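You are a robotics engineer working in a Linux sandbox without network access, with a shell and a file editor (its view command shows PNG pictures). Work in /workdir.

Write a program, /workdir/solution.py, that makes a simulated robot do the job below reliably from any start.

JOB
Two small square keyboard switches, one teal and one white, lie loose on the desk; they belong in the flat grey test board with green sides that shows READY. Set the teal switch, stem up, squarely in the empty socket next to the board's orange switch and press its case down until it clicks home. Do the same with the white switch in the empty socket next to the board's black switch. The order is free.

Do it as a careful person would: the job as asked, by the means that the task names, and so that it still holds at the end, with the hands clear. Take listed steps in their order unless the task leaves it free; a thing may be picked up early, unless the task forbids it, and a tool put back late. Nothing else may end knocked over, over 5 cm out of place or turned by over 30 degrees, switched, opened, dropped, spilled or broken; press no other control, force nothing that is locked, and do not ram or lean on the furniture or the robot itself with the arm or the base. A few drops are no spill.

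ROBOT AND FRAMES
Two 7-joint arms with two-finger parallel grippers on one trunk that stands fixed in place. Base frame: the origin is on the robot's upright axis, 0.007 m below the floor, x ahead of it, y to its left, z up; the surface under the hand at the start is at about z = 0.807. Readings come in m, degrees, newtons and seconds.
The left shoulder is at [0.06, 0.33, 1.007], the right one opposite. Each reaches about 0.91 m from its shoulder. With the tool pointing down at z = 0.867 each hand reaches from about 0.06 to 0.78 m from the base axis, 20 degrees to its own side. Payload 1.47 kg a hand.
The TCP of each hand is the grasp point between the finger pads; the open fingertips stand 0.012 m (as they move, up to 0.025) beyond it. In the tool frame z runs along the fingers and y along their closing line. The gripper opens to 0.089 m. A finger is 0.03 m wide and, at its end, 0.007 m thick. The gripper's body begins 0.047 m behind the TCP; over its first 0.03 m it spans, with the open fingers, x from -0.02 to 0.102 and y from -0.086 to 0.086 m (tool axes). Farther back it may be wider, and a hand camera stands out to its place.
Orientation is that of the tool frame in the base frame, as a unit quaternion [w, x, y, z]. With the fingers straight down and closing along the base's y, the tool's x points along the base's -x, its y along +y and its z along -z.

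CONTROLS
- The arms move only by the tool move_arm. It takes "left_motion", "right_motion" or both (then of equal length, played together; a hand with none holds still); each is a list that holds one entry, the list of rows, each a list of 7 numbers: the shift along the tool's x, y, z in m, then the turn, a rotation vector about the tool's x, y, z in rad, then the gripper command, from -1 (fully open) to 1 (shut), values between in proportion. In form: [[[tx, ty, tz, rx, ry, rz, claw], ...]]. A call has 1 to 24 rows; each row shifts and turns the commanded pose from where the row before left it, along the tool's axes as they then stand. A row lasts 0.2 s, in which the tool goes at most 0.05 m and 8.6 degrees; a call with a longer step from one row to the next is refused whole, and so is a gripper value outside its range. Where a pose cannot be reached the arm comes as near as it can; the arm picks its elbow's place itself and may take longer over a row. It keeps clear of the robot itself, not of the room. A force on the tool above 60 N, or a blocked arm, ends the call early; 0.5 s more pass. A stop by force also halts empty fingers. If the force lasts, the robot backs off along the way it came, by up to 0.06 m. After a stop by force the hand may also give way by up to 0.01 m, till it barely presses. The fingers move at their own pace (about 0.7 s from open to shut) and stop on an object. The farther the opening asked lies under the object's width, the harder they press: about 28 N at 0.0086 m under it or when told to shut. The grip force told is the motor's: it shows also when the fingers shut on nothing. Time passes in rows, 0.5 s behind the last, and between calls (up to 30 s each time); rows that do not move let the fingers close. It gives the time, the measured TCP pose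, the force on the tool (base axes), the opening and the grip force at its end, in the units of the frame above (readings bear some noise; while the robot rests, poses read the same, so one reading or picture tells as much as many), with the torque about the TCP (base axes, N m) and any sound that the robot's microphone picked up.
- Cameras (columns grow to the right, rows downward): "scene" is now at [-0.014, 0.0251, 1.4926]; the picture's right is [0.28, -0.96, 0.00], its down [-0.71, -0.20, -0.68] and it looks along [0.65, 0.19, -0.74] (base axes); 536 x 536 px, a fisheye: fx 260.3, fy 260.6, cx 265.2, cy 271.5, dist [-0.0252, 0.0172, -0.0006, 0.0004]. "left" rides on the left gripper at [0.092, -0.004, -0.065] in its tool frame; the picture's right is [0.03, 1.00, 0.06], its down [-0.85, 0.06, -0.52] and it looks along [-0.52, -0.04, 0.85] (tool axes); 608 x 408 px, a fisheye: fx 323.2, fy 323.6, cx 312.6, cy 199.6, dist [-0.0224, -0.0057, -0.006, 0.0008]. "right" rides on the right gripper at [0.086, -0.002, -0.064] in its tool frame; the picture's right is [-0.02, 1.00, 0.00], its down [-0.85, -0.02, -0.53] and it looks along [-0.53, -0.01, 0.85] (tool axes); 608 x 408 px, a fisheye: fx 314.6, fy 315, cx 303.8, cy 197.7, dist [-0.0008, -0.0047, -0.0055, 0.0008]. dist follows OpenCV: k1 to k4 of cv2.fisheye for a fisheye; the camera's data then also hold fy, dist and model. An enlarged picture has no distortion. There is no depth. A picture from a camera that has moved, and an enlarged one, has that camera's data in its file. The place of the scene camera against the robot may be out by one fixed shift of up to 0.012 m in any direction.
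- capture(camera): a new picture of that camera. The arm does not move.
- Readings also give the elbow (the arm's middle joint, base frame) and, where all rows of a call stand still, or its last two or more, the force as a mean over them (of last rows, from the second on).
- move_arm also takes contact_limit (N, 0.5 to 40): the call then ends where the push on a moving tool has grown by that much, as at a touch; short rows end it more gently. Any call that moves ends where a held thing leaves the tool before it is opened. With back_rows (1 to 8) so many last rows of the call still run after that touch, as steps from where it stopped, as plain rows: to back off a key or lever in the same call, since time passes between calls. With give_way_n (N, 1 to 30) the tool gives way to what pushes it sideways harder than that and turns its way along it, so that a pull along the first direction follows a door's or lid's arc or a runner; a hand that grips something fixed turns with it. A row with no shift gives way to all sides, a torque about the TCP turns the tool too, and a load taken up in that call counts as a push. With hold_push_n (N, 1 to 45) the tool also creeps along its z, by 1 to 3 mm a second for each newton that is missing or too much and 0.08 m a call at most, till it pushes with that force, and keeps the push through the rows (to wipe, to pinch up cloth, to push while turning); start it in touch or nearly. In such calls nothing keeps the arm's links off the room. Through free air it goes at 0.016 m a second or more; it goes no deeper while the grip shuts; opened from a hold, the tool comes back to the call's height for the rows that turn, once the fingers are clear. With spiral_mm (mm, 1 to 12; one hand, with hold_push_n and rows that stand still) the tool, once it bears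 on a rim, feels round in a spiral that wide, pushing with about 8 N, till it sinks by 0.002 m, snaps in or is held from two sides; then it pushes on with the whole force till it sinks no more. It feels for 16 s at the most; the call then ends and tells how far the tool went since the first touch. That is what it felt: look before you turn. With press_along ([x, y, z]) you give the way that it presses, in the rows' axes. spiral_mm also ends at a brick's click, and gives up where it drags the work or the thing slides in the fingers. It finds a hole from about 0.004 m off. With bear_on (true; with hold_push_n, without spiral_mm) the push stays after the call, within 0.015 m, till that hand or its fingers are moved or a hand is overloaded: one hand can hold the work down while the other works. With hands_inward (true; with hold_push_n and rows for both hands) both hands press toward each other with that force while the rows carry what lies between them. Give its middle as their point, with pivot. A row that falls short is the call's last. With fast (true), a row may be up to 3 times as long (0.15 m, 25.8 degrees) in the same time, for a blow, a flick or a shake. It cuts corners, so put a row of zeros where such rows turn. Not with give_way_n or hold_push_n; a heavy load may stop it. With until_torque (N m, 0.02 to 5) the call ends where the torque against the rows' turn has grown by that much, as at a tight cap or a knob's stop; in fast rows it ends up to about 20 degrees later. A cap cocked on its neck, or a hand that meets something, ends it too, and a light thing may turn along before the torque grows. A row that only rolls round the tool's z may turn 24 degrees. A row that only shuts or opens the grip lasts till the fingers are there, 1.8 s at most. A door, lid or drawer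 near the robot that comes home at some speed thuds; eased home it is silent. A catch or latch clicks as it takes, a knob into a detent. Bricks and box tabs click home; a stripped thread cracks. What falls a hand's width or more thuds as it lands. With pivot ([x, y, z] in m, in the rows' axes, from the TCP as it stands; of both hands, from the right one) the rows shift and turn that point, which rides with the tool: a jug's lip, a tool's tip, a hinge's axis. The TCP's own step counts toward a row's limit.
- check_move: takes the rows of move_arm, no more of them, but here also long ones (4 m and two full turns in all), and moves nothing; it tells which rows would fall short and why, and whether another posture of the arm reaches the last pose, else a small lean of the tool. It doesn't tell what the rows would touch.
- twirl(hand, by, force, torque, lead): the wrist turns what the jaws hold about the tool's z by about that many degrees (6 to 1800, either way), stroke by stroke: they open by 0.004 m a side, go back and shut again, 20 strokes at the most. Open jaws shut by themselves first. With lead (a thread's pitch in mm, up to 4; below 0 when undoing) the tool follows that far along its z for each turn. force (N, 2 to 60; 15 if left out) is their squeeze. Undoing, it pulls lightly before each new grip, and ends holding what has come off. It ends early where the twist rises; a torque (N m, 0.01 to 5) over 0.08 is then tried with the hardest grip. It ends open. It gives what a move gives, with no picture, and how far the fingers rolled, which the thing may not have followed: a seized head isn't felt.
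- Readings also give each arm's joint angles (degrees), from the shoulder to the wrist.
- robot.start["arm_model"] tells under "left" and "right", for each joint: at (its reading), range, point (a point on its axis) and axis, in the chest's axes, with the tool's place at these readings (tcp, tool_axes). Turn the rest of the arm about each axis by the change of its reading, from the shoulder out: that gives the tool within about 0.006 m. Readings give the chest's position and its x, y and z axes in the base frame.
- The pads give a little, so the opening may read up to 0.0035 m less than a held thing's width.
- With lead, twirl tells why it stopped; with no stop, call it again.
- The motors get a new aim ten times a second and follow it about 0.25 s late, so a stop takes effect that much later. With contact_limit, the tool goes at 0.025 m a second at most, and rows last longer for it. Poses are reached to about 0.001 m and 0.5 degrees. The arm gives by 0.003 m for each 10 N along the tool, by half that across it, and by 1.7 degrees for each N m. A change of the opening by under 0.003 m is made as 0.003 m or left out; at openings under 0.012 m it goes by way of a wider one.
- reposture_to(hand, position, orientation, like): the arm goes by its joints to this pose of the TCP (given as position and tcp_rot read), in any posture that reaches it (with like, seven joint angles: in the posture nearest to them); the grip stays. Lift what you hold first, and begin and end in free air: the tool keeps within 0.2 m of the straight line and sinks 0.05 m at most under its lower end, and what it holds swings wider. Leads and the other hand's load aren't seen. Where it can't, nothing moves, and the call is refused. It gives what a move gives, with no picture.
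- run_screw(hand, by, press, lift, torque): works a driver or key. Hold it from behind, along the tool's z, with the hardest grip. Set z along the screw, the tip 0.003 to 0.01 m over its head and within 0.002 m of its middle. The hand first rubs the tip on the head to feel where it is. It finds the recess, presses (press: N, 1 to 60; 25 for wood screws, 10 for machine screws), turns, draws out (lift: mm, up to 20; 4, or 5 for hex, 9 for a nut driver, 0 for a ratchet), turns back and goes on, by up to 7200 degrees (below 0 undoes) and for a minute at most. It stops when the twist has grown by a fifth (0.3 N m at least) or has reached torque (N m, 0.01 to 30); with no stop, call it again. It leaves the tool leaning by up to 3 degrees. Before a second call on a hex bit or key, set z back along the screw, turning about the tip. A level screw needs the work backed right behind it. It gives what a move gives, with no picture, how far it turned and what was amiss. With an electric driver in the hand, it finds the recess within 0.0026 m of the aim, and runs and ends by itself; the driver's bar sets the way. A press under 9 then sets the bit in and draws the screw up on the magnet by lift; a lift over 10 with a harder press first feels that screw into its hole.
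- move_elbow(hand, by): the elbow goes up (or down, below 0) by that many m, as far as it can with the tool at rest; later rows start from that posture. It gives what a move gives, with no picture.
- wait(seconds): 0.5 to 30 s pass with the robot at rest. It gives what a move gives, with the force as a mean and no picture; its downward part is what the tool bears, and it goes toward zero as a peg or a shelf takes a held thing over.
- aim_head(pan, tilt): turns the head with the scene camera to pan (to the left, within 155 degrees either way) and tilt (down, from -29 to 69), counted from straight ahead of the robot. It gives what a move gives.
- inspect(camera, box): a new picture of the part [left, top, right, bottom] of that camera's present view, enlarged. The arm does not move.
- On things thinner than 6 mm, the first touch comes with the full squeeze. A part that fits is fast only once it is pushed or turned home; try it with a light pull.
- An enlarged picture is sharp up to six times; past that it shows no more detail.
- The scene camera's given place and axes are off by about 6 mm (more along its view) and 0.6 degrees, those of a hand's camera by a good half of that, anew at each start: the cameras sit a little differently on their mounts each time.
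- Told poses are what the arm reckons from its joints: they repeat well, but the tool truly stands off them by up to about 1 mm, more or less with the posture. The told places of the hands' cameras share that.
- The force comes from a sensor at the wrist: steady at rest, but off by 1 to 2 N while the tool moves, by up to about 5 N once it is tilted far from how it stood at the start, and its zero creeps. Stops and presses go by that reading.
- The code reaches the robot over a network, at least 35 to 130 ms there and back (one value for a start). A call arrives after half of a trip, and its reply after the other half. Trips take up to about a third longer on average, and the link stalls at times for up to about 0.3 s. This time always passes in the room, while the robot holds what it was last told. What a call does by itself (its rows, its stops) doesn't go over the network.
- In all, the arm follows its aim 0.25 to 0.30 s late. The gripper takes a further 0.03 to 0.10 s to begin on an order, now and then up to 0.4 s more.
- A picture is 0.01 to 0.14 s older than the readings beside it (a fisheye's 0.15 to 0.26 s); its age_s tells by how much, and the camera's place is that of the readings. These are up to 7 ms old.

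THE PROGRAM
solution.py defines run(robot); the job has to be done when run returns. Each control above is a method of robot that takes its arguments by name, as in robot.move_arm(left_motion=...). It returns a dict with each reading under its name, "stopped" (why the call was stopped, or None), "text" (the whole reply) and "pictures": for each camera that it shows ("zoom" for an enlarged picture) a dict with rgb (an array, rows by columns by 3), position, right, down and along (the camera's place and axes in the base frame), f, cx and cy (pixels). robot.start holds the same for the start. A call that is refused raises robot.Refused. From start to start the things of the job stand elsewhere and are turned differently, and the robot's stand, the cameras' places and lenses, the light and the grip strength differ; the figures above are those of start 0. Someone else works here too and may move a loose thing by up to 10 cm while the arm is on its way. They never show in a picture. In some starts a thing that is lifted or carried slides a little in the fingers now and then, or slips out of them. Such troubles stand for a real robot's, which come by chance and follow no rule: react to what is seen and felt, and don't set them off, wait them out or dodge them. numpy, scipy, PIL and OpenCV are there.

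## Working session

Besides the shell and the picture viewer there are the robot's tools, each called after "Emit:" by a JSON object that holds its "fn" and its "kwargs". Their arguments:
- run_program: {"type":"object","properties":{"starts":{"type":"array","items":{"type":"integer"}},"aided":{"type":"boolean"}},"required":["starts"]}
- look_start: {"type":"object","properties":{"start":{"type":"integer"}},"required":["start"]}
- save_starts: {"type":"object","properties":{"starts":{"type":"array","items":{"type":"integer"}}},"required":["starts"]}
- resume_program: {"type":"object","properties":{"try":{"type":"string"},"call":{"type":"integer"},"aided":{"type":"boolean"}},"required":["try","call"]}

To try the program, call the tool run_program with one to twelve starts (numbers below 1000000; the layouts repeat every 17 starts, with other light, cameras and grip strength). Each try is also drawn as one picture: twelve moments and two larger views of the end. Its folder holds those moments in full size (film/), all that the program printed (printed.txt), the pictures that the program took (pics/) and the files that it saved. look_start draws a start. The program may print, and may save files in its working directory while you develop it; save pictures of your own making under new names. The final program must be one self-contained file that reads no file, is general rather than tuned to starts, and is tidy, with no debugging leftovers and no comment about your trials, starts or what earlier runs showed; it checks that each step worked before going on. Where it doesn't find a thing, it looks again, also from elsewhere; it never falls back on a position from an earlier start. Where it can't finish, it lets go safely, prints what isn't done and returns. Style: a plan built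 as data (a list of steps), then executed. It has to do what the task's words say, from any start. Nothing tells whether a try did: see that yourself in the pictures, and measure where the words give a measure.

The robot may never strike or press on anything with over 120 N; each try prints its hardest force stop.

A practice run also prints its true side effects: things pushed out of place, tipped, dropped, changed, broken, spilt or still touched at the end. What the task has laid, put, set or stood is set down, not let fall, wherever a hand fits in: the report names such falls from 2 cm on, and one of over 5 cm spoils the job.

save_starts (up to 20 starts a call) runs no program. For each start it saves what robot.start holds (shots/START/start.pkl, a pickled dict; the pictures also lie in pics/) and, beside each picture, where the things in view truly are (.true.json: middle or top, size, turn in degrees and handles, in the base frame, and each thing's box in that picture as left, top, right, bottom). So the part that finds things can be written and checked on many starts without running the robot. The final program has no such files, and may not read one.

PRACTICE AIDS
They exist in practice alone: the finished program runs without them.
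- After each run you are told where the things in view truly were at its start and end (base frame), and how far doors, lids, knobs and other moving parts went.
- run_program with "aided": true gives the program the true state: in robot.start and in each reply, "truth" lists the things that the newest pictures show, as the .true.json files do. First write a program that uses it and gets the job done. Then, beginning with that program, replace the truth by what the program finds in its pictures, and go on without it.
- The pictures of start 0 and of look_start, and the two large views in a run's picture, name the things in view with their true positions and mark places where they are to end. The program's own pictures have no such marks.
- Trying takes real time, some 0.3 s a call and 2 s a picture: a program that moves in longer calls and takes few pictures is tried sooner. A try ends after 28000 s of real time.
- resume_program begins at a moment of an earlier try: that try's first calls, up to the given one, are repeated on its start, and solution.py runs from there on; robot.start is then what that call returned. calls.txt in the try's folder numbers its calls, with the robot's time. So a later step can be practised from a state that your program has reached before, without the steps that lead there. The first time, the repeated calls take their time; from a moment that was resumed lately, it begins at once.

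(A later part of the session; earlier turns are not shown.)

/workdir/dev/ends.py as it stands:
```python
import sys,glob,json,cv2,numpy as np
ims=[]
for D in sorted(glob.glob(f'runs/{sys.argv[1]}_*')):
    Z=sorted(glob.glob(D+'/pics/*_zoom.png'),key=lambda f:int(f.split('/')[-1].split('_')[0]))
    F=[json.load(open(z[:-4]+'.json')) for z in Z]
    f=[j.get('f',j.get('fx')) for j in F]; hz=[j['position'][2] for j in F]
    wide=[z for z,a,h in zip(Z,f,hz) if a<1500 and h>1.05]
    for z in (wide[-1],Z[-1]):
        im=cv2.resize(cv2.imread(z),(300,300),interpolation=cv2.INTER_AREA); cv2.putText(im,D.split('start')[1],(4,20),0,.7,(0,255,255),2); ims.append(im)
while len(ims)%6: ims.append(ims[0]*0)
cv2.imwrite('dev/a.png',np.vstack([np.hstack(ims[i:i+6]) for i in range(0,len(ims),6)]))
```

View /workdir/dev/a.png

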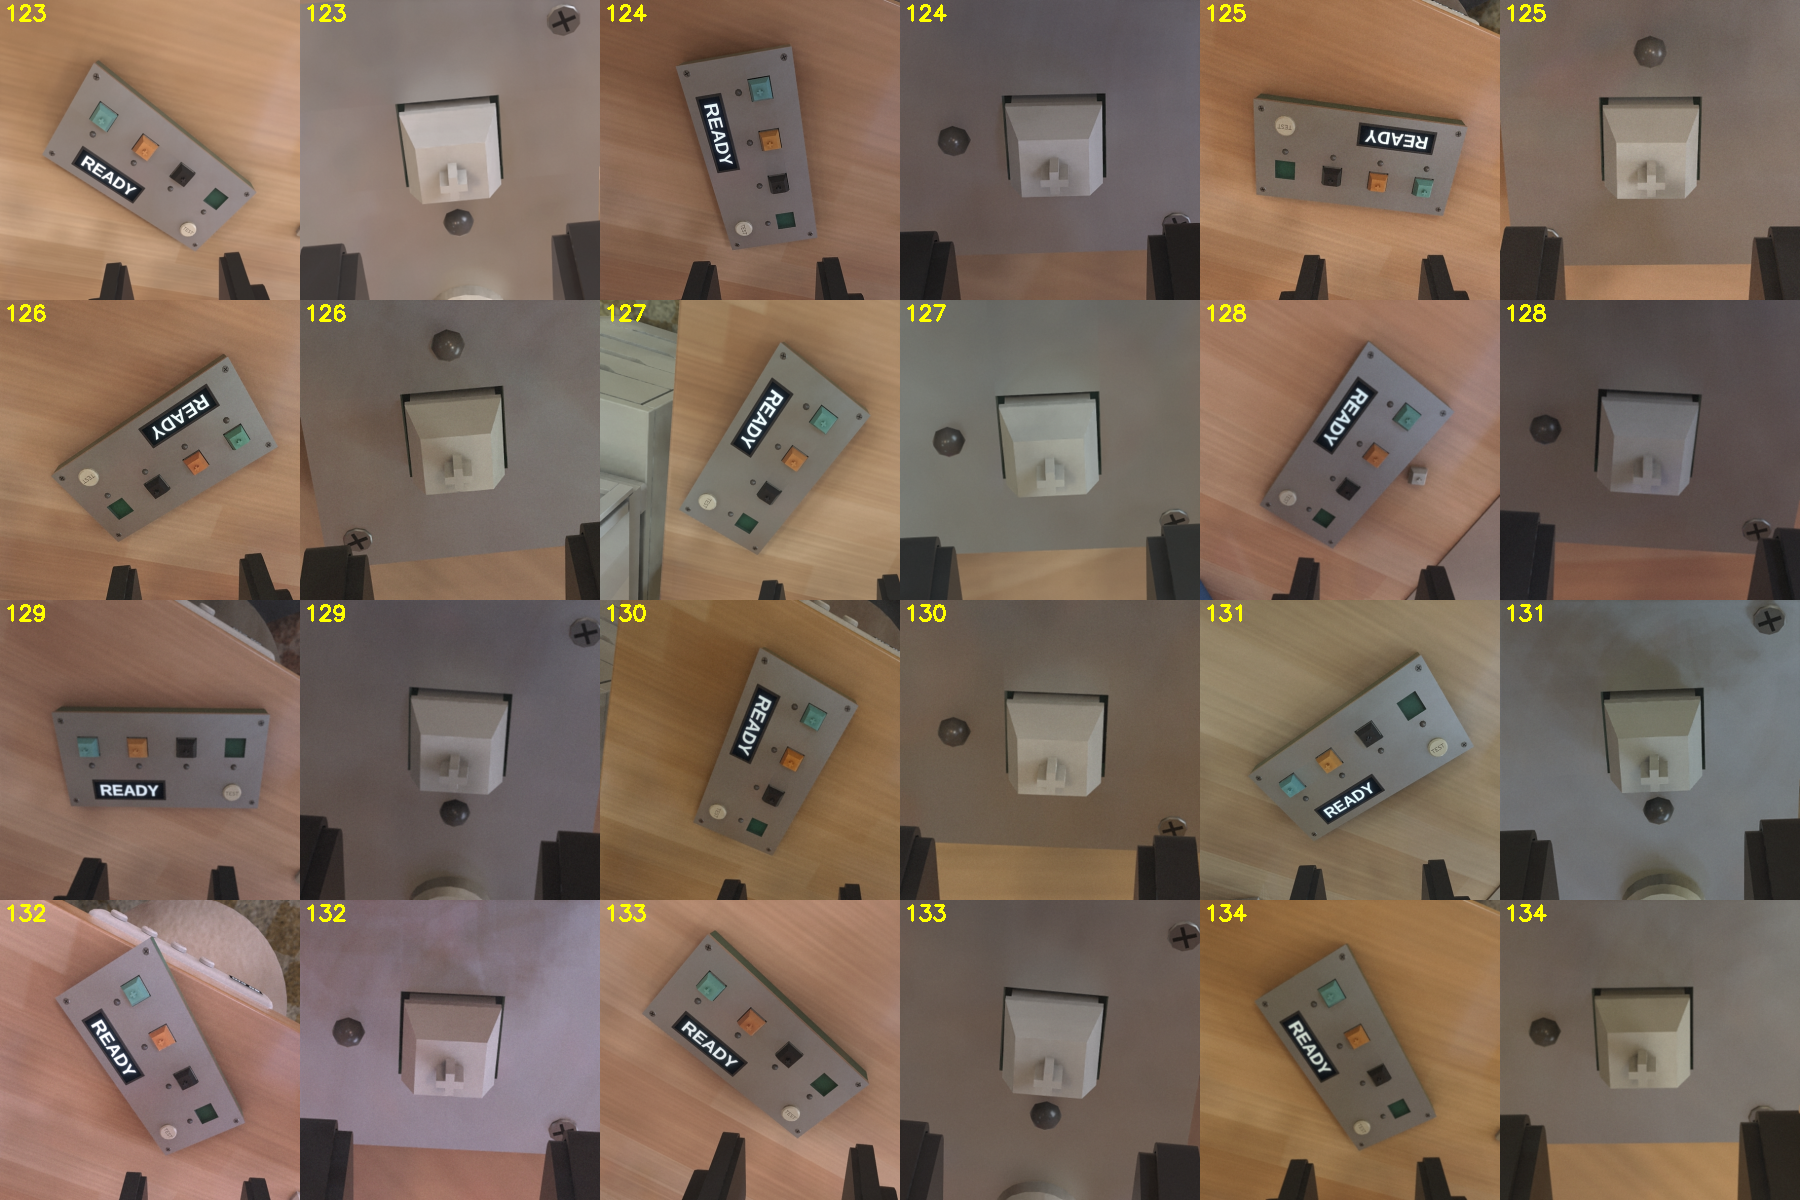

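View /workdir/dev/b.png

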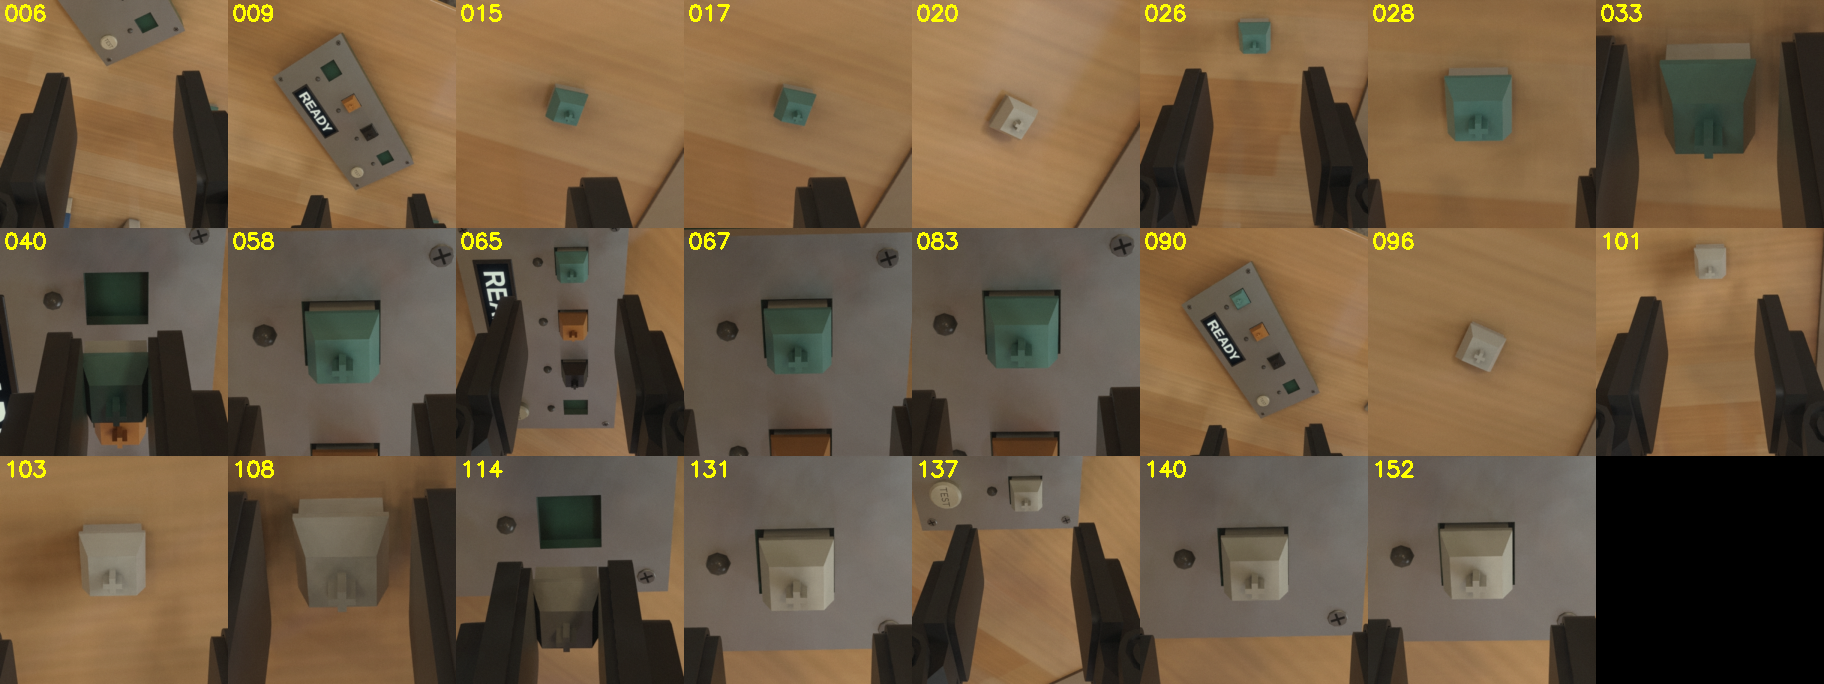

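Emit:
{"fn": "run_program", "kwargs": {"starts": [135,136,137,138,139]}}

```text
start 135: the program ran to its end; ended at 221 s after 149 calls; force stops 0; side effects: none; picture: runs/034_start135/film.png
truly, at the start (base frame, m): hot-swap board middle [0.492, 0.002, 0.808], turned 55.0 degrees; hot-swap switch middle [0.469, -0.006, 0.823], turned 55.0 degrees; hot-swap switch middle [0.492, 0.027, 0.823], turned 55.0 degrees; hot-swap board test button middle [0.547, 0.036, 0.82], slid to -0.0 (shut 0.0, open 0.002); computer glass door middle [0.575, -0.348, 0.923], turned to 0.0 degrees (shut 0.0, open 100.0); mouse middle [0.552, 0.425, 0.821], turned -95.0 degrees; mouse scroll wheel middle [0.581, 0.415, 0.828], turned to 0.0 degrees (shut 0.0, open 360.0); hot-swap switch middle [0.414, 0.183, 0.806], turned -86.0 degrees; hot-swap switch middle [0.527, 0.186, 0.806], turned -78.0 degrees; desk keyboard second control key middle [0.525, 0.569, 0.827], slid to -0.0 (shut 0.0, open 0.004); desk keyboard menu key middle [0.522, 0.593, 0.827], slid to -0.0 (shut 0.0, open 0.004); desk keyboard second shift key middle [0.542, 0.586, 0.827], slid to -0.0 (shut 0.0, open 0.004); monitor power button middle [0.786, 0.37, 1.009], slid to -0.0 (shut 0.0, open 0.002); desk keyboard enter key middle [0.561, 0.584, 0.827], slid to -0.0 (shut 0.0, open 0.004); desk keyboard backslash key middle [0.581, 0.58, 0.827], slid to -0.0 (shut 0.0, open 0.004); desk keyboard function key middle [0.518, 0.616, 0.827], slid to -0.0 (shut 0.0, open 0.004)
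truly, at the end (base frame, m): hot-swap board middle [0.492, 0.003, 0.808], turned 55.0 degrees; computer glass door middle [0.575, -0.348, 0.923], turned to 0.0 degrees (shut 0.0, open 100.0); computer power button middle [0.593, -0.489, 1.058], slid to -0.0 (shut 0.0, open 0.002); mouse middle [0.552, 0.425, 0.821], turned -95.0 degrees; desk standing height button middle [0.284, -0.123, 0.735], slid to -0.0 (shut 0.0, open 0.002); desk sitting height button middle [0.281, -0.094, 0.735], slid to -0.0 (shut 0.0, open 0.002); desk keyboard second control key middle [0.525, 0.569, 0.827], slid to -0.0 (shut 0.0, open 0.004); hot-swap switch middle [0.446, -0.038, 0.823], turned -35.0 degrees; desk down button middle [0.278, -0.065, 0.735], slid to -0.0 (shut 0.0, open 0.002); desk keyboard menu key middle [0.522, 0.593, 0.827], slid to -0.0 (shut 0.0, open 0.004); hot-swap switch middle [0.515, 0.061, 0.823], turned 56.0 degrees; desk keyboard second shift key middle [0.542, 0.586, 0.827], slid to -0.0 (shut 0.0, open 0.004); desk keyboard function key middle [0.518, 0.616, 0.827], slid to -0.0 (shut 0.0, open 0.004); hot-swap switch middle [0.492, 0.028, 0.823], turned 55.0 degrees
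truly, parts that move: hot-swap board test button slides from 0 (shut) to 2 (open) mm: -0 at the start, -0 to -0 on the way, -0 at the end; computer glass door turns from 0 (shut) to 100 (open) degrees: 0 at the start, 0 to 0 on the way, 0 at the end; mouse scroll wheel turns from 0 (shut) to 360 (open) degrees: 0 at the start, 0 to 0 on the way, 0 at the end; desk keyboard second control key slides from 0 (shut) to 4 (open) mm: -0 at the start, -0 to -0 on the way, -0 at the end; desk keyboard menu key slides from 0 (shut) to 4 (open) mm: -0 at the start, -0 to -0 on the way, -0 at the end; desk keyboard second shift key slides from 0 (shut) to 4 (open) mm: -0 at the start, -0 to -0 on the way, -0 at the end; monitor power button slides from 0 (shut) to 2 (open) mm: -0 at the start, -0 to -0 on the way, -0 at the end; desk keyboard enter key slides from 0 (shut) to 4 (open) mm: -0 at the start, -0 to -0 on the way, -0 at the end
Could not set the white switch in its socket: it slipped out of the fingers
Done: seating the teal switch next to the orange one.
Done: seating the white switch next to the black one.

start 136: the program ran to its end; ended at 101 s after 79 calls; force stops 0; side effects: none; picture: runs/034_start136/film.png
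truly, at the start (base frame, m): hot-swap board middle [0.328, 0.012, 0.817], turned 129.0 degrees; mouse scroll wheel middle [0.563, 0.396, 0.837], turned to 0.0 degrees (shut 0.0, open 360.0); mouse middle [0.534, 0.405, 0.83], turned -95.0 degrees; desk keyboard second control key middle [0.507, 0.549, 0.836], slid to -0.0 (shut 0.0, open 0.004); desk keyboard second shift key middle [0.523, 0.566, 0.836], slid to -0.0 (shut 0.0, open 0.004); desk keyboard enter key middle [0.543, 0.565, 0.836], slid to -0.0 (shut 0.0, open 0.004); desk keyboard backslash key middle [0.563, 0.56, 0.836], slid to -0.0 (shut 0.0, open 0.004); desk keyboard menu key middle [0.503, 0.573, 0.836], slid to -0.0 (shut 0.0, open 0.004); desk keyboard backspace key middle [0.581, 0.568, 0.837], slid to -0.0 (shut 0.0, open 0.004); desk keyboard close-bracket key middle [0.559, 0.584, 0.836], slid to -0.0 (shut 0.0, open 0.004); desk keyboard function key middle [0.499, 0.596, 0.836], slid to -0.0 (shut 0.0, open 0.004); desk keyboard quote key middle [0.538, 0.595, 0.836], slid to -0.0 (shut 0.0, open 0.004); desk keyboard slash key middle [0.518, 0.601, 0.836], slid to -0.0 (shut 0.0, open 0.004); desk keyboard equals key middle [0.576, 0.596, 0.837], slid to -0.0 (shut 0.0, open 0.004); desk keyboard open-bracket key middle [0.556, 0.603, 0.836], slid to -0.0 (shut 0.0, open 0.004); desk keyboard semicolon key middle [0.535, 0.614, 0.836], slid to -0.0 (shut 0.0, open 0.004)
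truly, at the end (base frame, m): hot-swap board middle [0.329, 0.012, 0.817], turned 130.0 degrees; computer glass door middle [0.563, -0.368, 0.932], turned to 0.0 degrees (shut 0.0, open 100.0); hot-swap board test button middle [0.31, 0.074, 0.829], slid to -0.0 (shut 0.0, open 0.002); mouse middle [0.534, 0.405, 0.83], turned -95.0 degrees; hot-swap switch middle [0.279, 0.049, 0.832], turned -50.0 degrees; desk standing height button middle [0.271, -0.145, 0.744], slid to -0.0 (shut 0.0, open 0.002); hot-swap switch middle [0.355, -0.043, 0.832], turned -50.0 degrees; desk sitting height button middle [0.267, -0.116, 0.744], slid to -0.0 (shut 0.0, open 0.002); desk keyboard second control key middle [0.507, 0.549, 0.836], slid to -0.0 (shut 0.0, open 0.004); hot-swap switch middle [0.304, 0.018, 0.832], turned 130.0 degrees; hot-swap switch middle [0.33, -0.013, 0.832], turned 130.0 degrees; desk keyboard menu key middle [0.503, 0.573, 0.836], slid to -0.0 (shut 0.0, open 0.004); desk down button middle [0.264, -0.087, 0.744], slid to -0.0 (shut 0.0, open 0.002); desk keyboard second shift key middle [0.523, 0.566, 0.836], slid to -0.0 (shut 0.0, open 0.004); desk keyboard function key middle [0.499, 0.596, 0.836], slid to -0.0 (shut 0.0, open 0.004); desk keyboard enter key middle [0.543, 0.565, 0.836], slid to -0.0 (shut 0.0, open 0.004)
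truly, parts that move: mouse scroll wheel turns from 0 (shut) to 360 (open) degrees: 0 at the start, 0 to 0 on the way, 0 at the end; desk keyboard second control key slides from 0 (shut) to 4 (open) mm: -0 at the start, -0 to -0 on the way, -0 at the end; desk keyboard second shift key slides from 0 (shut) to 4 (open) mm: -0 at the start, -0 to -0 on the way, -0 at the end; desk keyboard enter key slides from 0 (shut) to 4 (open) mm: -0 at the start, -0 to -0 on the way, -0 at the end; desk keyboard backslash key slides from 0 (shut) to 4 (open) mm: -0 at the start, -0 to -0 on the way, -0 at the end; desk keyboard menu key slides from 0 (shut) to 4 (open) mm: -0 at the start, -0 to -0 on the way, -0 at the end; desk keyboard backspace key slides from 0 (shut) to 4 (open) mm: -0 at the start, -0 to -0 on the way, -0 at the end; desk keyboard close-bracket key slides from 0 (shut) to 4 (open) mm: -0 at the start, -0 to -0 on the way, -0 at the end
Done: seating the teal switch next to the orange one.
Done: seating the white switch next to the black one.

start 137: the program ran to its end; ended at 147 s after 108 calls; force stops 0; side effects: none; picture: runs/034_start137/film.png
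truly, at the start (base frame, m): hot-swap board middle [0.431, -0.06, 0.805], turned -71.0 degrees; hot-swap board test button middle [0.427, -0.125, 0.817], slid to -0.0 (shut 0.0, open 0.002); hot-swap switch middle [0.452, -0.074, 0.82], turned -71.0 degrees; hot-swap switch middle [0.439, -0.037, 0.82], turned -71.0 degrees; desk down button middle [0.376, -0.132, 0.732], slid to -0.0 (shut 0.0, open 0.002); hot-swap switch middle [0.526, 0.12, 0.803], turned -90.0 degrees; desk up button middle [0.373, -0.104, 0.732], slid to -0.0 (shut 0.0, open 0.002); desk sitting height button middle [0.378, -0.161, 0.732], slid to -0.0 (shut 0.0, open 0.002); desk standing height button middle [0.381, -0.19, 0.732], slid to -0.0 (shut 0.0, open 0.002); hot-swap switch middle [0.636, 0.139, 0.803], turned -82.0 degrees; mouse middle [0.661, 0.351, 0.818], turned -97.0 degrees; computer glass door middle [0.666, -0.422, 0.92], turned to 0.0 degrees (shut 0.0, open 100.0); desk keyboard second control key middle [0.638, 0.496, 0.825], slid to -0.0 (shut 0.0, open 0.004)
truly, at the end (base frame, m): hot-swap board middle [0.431, -0.061, 0.806], turned -71.0 degrees; hot-swap board test button middle [0.427, -0.126, 0.818], slid to -0.0 (shut 0.0, open 0.002); hot-swap switch middle [0.465, -0.112, 0.82], turned -71.0 degrees; desk sitting height button middle [0.378, -0.161, 0.733], slid to -0.0 (shut 0.0, open 0.002); hot-swap switch middle [0.452, -0.075, 0.82], turned -71.0 degrees; desk down button middle [0.376, -0.132, 0.733], slid to -0.0 (shut 0.0, open 0.002); hot-swap switch middle [0.438, -0.037, 0.82], turned -71.0 degrees; computer glass door middle [0.666, -0.422, 0.92], turned to 0.0 degrees (shut 0.0, open 100.0); hot-swap switch middle [0.425, 0.001, 0.82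], turned -70.0 degrees
truly, parts that move: hot-swap board test button slides from 0 (shut) to 2 (open) mm: -0 at the start, -0 to -0 on the way, -0 at the end; desk down button slides from 0 (shut) to 2 (open) mm: -0 at the start, -0 to -0 on the way, -0 at the end; desk up button slides from 0 (shut) to 2 (open) mm: -0 at the start, -0 to -0 on the way, -0 at the end; desk sitting height button slides from 0 (shut) to 2 (open) mm: -0 at the start, -0 to -0 on the way, -0 at the end; desk standing height button slides from 0 (shut) to 2 (open) mm: -0 at the start, -0 to -0 on the way, -0 at the end; computer glass door turns from 0 (shut) to 100 (open) degrees: 0 at the start, 0 to 0 on the way, 0 at the end; desk keyboard second control key slides from 0 (shut) to 4 (open) mm: -0 at the start, -0 to -0 on the way, -0 at the end; mini radio tuning dial turns from 0 (shut) to 270 (open) degrees: 0 at the start, 0 to 0 on the way, 0 at the end
Done: seating the teal switch next to the orange one.
Done: seating the white switch next to the black one.

start 138: the program ran to its end; ended at 107 s after 85 calls; force stops 0; side effects: none; picture: runs/034_start138/film.png
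truly, at the start (base frame, m): hot-swap board middle [0.321, 0.053, 0.801], turned -102.0 degrees; mouse middle [0.555, 0.349, 0.814], turned -97.0 degrees; hot-swap switch middle [0.533, 0.123, 0.799], turned -83.0 degrees; hot-swap switch middle [0.428, 0.106, 0.799], turned -84.0 degrees; hot-swap board test button middle [0.284, -0.001, 0.813], slid to -0.0 (shut 0.0, open 0.002); hot-swap switch middle [0.331, 0.03, 0.816], turned -102.0 degrees; desk keyboard second control key middle [0.531, 0.494, 0.821], slid to -0.0 (shut 0.0, open 0.004); hot-swap switch middle [0.34, 0.069, 0.816], turned -102.0 degrees; desk keyboard menu key middle [0.528, 0.518, 0.821], slid to -0.0 (shut 0.0, open 0.004); desk keyboard second shift key middle [0.548, 0.511, 0.821], slid to -0.0 (shut 0.0, open 0.004); desk keyboard enter key middle [0.568, 0.509, 0.82], slid to -0.0 (shut 0.0, open 0.004); desk keyboard backslash key middle [0.587, 0.504, 0.821], slid to -0.0 (shut 0.0, open 0.004); desk keyboard function key middle [0.525, 0.542, 0.821], slid to -0.0 (shut 0.0, open 0.004); desk keyboard backspace key middle [0.606, 0.511, 0.821], slid to -0.0 (shut 0.0, open 0.004); desk keyboard close-bracket key middle [0.584, 0.528, 0.821], slid to -0.0 (shut 0.0, open 0.004); desk keyboard slash key middle [0.544, 0.546, 0.821], slid to -0.0 (shut 0.0, open 0.004)
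truly, at the end (base frame, m): hot-swap board middle [0.321, 0.052, 0.801], turned -101.0 degrees; computer glass door middle [0.561, -0.424, 0.916], turned to 0.0 degrees (shut 0.0, open 100.0); hot-swap switch middle [0.348, 0.108, 0.816], turned -101.0 degrees; desk standing height button middle [0.276, -0.193, 0.728], slid to -0.0 (shut 0.0, open 0.002); hot-swap switch middle [0.34, 0.069, 0.816], turned -101.0 degrees; mouse middle [0.555, 0.349, 0.814], turned -97.0 degrees; desk sitting height button middle [0.273, -0.164, 0.728], slid to -0.0 (shut 0.0, open 0.002); desk keyboard second control key middle [0.531, 0.494, 0.821], slid to -0.0 (shut 0.0, open 0.004); desk down button middle [0.27, -0.135, 0.728], slid to -0.0 (shut 0.0, open 0.002); hot-swap switch middle [0.332, 0.03, 0.816], turned -101.0 degrees; desk keyboard menu key middle [0.528, 0.518, 0.821], slid to -0.0 (shut 0.0, open 0.004); desk keyboard function key middle [0.525, 0.542, 0.821], slid to -0.0 (shut 0.0, open 0.004); desk keyboard second shift key middle [0.548, 0.511, 0.821], slid to -0.0 (shut 0.0, open 0.004); desk up button middle [0.268, -0.106, 0.728], slid to -0.0 (shut 0.0, open 0.002); wrist rest middle [0.413, 0.611, 0.803], turned -83.0 degrees; hot-swap switch middle [0.324, -0.01, 0.816], turned -102.0 degrees
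truly, parts that move: hot-swap board test button slides from 0 (shut) to 2 (open) mm: -0 at the start, -0 to -0 on the way, -0 at the end; desk keyboard second control key slides from 0 (shut) to 4 (open) mm: -0 at the start, -0 to -0 on the way, -0 at the end; desk keyboard menu key slides from 0 (shut) to 4 (open) mm: -0 at the start, -0 to -0 on the way, -0 at the end; desk keyboard second shift key slides from 0 (shut) to 4 (open) mm: -0 at the start, -0 to -0 on the way, -0 at the end; desk keyboard enter key slides from 0 (shut) to 4 (open) mm: -0 at the start, -0 to -0 on the way, -0 at the end; desk keyboard backslash key slides from 0 (shut) to 4 (open) mm: -0 at the start, -0 to -0 on the way, -0 at the end; desk keyboard function key slides from 0 (shut) to 4 (open) mm: -0 at the start, -0 to -0 on the way, -0 at the end; desk keyboard backspace key slides from 0 (shut) to 4 (open) mm: -0 at the start, -0 to -0 on the way, -0 at the end
Done: seating the teal switch next to the orange one.
Done: seating the white switch next to the black one.

start 139: the program ran to its end; ended at 115 s after 79 calls; force stops 0; side effects: none; picture: runs/034_start139/film.png
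truly, at the start (base frame, m): hot-swap board middle [0.486, -0.031, 0.806], turned 105.0 degrees; hot-swap switch middle [0.476, -0.054, 0.821], turned 105.0 degrees; hot-swap switch middle [0.466, -0.015, 0.821], turned 105.0 degrees; hot-swap board test button middle [0.494, 0.034, 0.818], slid to -0.0 (shut 0.0, open 0.002); hot-swap switch middle [0.44, 0.146, 0.805], turned -80.0 degrees; computer glass door middle [0.588, -0.378, 0.922], turned to 0.0 degrees (shut 0.0, open 100.0); hot-swap switch middle [0.55, 0.163, 0.805], turned -88.0 degrees; mouse middle [0.564, 0.395, 0.819], turned -95.0 degrees; desk standing height button middle [0.297, -0.153, 0.733], slid to -0.0 (shut 0.0, open 0.002); desk sitting height button middle [0.294, -0.124, 0.733], slid to -0.0 (shut 0.0, open 0.002); desk down button middle [0.29, -0.095, 0.733], slid to -0.0 (shut 0.0, open 0.002); desk up button middle [0.287, -0.066, 0.733], slid to -0.0 (shut 0.0, open 0.002); desk keyboard second control key middle [0.537, 0.54, 0.826], slid to -0.0 (shut 0.0, open 0.004); desk keyboard menu key middle [0.534, 0.563, 0.826], slid to -0.0 (shut 0.0, open 0.004); desk keyboard second shift key middle [0.554, 0.557, 0.826], slid to -0.0 (shut 0.0, open 0.004); desk keyboard enter key middle [0.573, 0.555, 0.825], slid to -0.0 (shut 0.0, open 0.004)
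truly, at the end (base frame, m): hot-swap board middle [0.487, -0.03, 0.807], turned 105.0 degrees; computer glass door middle [0.588, -0.378, 0.922], turned to 0.0 degrees (shut 0.0, open 100.0); computer power button middle [0.606, -0.518, 1.056], slid to -0.0 (shut 0.0, open 0.002); desk standing height button middle [0.297, -0.153, 0.734], slid to -0.0 (shut 0.0, open 0.002); mouse middle [0.564, 0.395, 0.819], turned -95.0 degrees; desk sitting height button middle [0.294, -0.124, 0.734], slid to -0.0 (shut 0.0, open 0.002); hot-swap switch middle [0.488, -0.092, 0.821], turned -75.0 degrees; desk down button middle [0.29, -0.095, 0.734], slid to -0.0 (shut 0.0, open 0.002); desk keyboard second control key middle [0.537, 0.54, 0.826], slid to -0.0 (shut 0.0, open 0.004); hot-swap switch middle [0.477, -0.053, 0.821], turned 105.0 degrees; desk keyboard menu key middle [0.534, 0.563, 0.826], slid to -0.0 (shut 0.0, open 0.004); desk up button middle [0.287, -0.066, 0.734], slid to -0.0 (shut 0.0, open 0.002); desk keyboard second shift key middle [0.554, 0.557, 0.826], slid to -0.0 (shut 0.0, open 0.004); hot-swap switch middle [0.456, 0.024, 0.821], turned -75.0 degrees; desk keyboard function key middle [0.53, 0.587, 0.826], slid to -0.0 (shut 0.0, open 0.004); wrist rest middle [0.417, 0.654, 0.808], turned -81.0 degrees
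truly, parts that move: hot-swap board test button slides from 0 (shut) to 2 (open) mm: -0 at the start, -0 to -0 on the way, -0 at the end; computer glass door turns from 0 (shut) to 100 (open) degrees: 0 at the start, 0 to 0 on the way, 0 at the end; desk standing height button slides from 0 (shut) to 2 (open) mm: -0 at the start, -0 to -0 on the way, -0 at the end; desk sitting height button slides from 0 (shut) to 2 (open) mm: -0 at the start, -0 to -0 on the way, -0 at the end; desk down button slides from 0 (shut) to 2 (open) mm: -0 at the start, -0 to -0 on the way, -0 at the end; desk up button slides from 0 (shut) to 2 (open) mm: -0 at the start, -0 to -0 on the way, -0 at the end; desk keyboard second control key slides from 0 (shut) to 4 (open) mm: -0 at the start, -0 to -0 on the way, -0 at the end; desk keyboard menu key slides from 0 (shut) to 4 (open) mm: -0 at the start, -0 to -0 on the way, -0 at the end
Done: seating the teal switch next to the orange one.
Done: seating the white switch next to the black one.
```

```bash
cd /workdir && cmp dev/core.py solution.py && cmp solution.py runs/034_start139/solution.py && python3 dev/ends.py 034 && python3 - <<'E'
import cv2,numpy as np,glob
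a=cv2.imread('dev/a.png')
ims=[]
for f in sorted(glob.glob('runs/034_start137/pics/*_zoom.png')):
    im=cv2.resize(cv2.imread(f),(150,150),interpolation=cv2.INTER_AREA); cv2.putText(im,f.split('/')[-1][:3],(4,16),0,.5,(0,255,255),1); ims.append(im)
while len(ims)%12: ims.append(ims[0]*0)
cv2.imwrite('dev/a.png',np.vstack([a]+[np.hstack(ims[i:i+12]) for i in range(0,len(ims),12)]))
import re
for D in sorted(glob.glob('runs/03[34]_*')):
    s=''.join(l.split()[3][0] for l in open(D+'/calls.txt'))
    print(D[-3:],'press sequences',[len(m) for m in re.findall('m{6,}',s)])
E
```

```text
123 press sequences [7, 6]
124 press sequences []
125 press sequences [6, 6, 6]
126 press sequences []
127 press sequences [6, 7]
128 press sequences [7, 6, 6, 6]
129 press sequences [6, 6]
130 press sequences [7, 7]
131 press sequences [6, 6]
132 press sequences [6, 6]
133 press sequences [9, 8]
134 press sequences [11, 10, 11, 8]
135 press sequences [6, 7, 6, 6, 6]
136 press sequences [7, 6]
137 press sequences [8, 11, 9]
138 press sequences [6, 6]
139 press sequences [6]
```

View /workdir/dev/a.png

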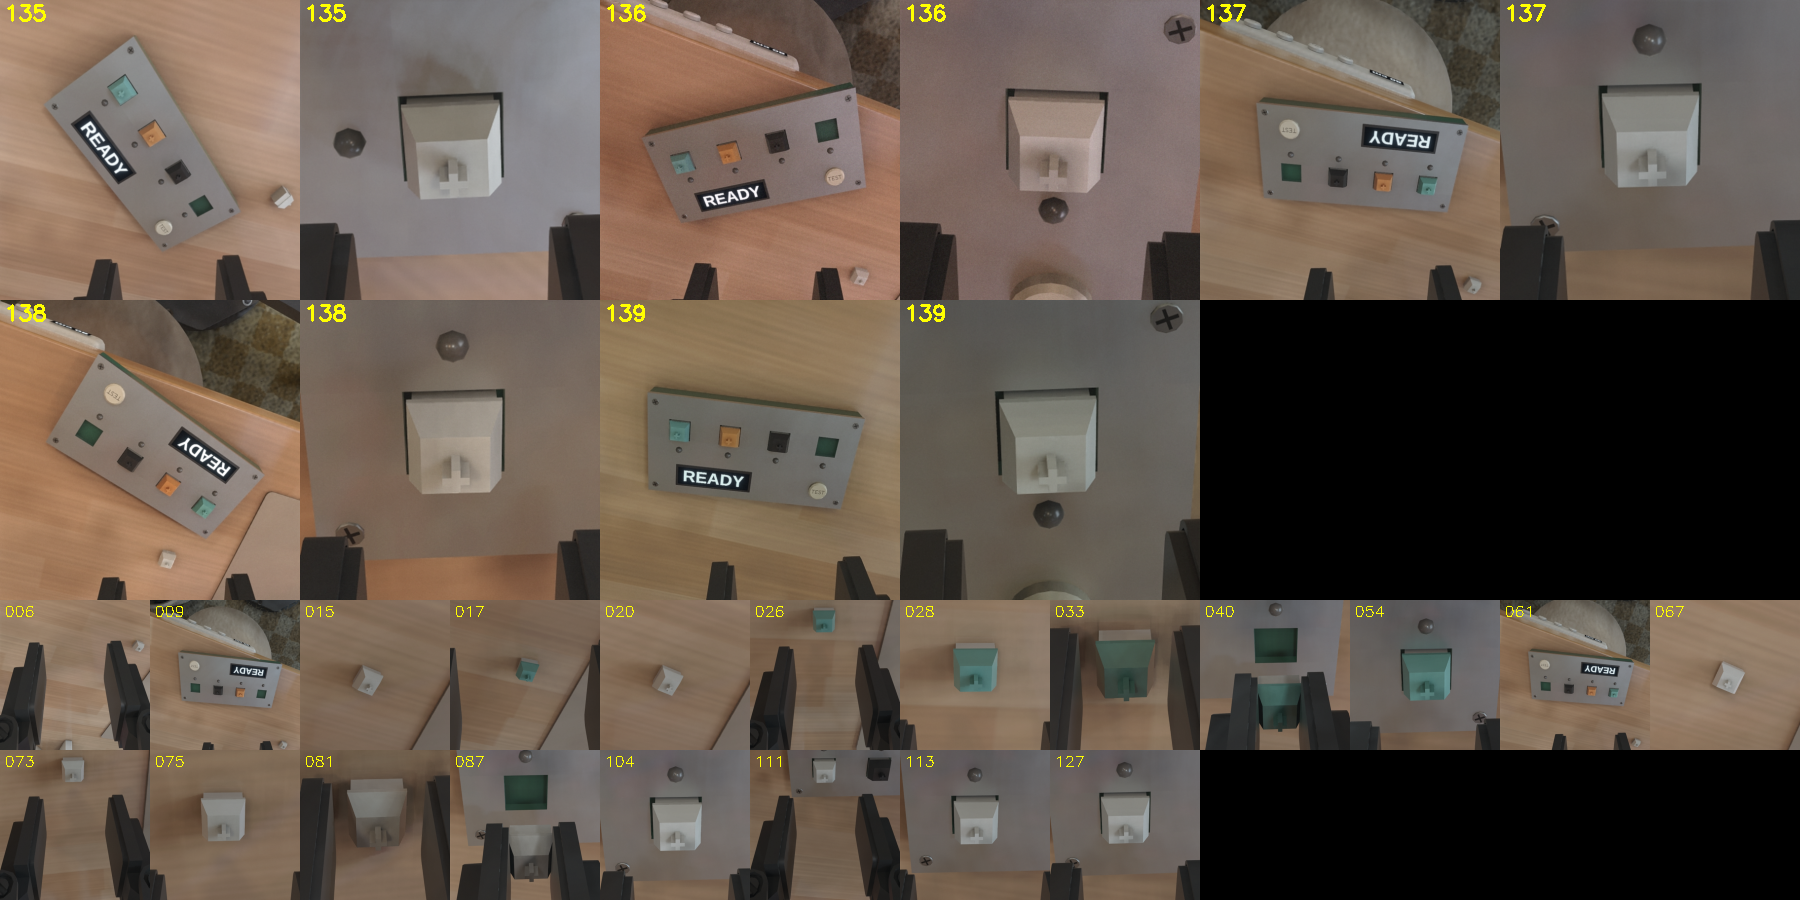

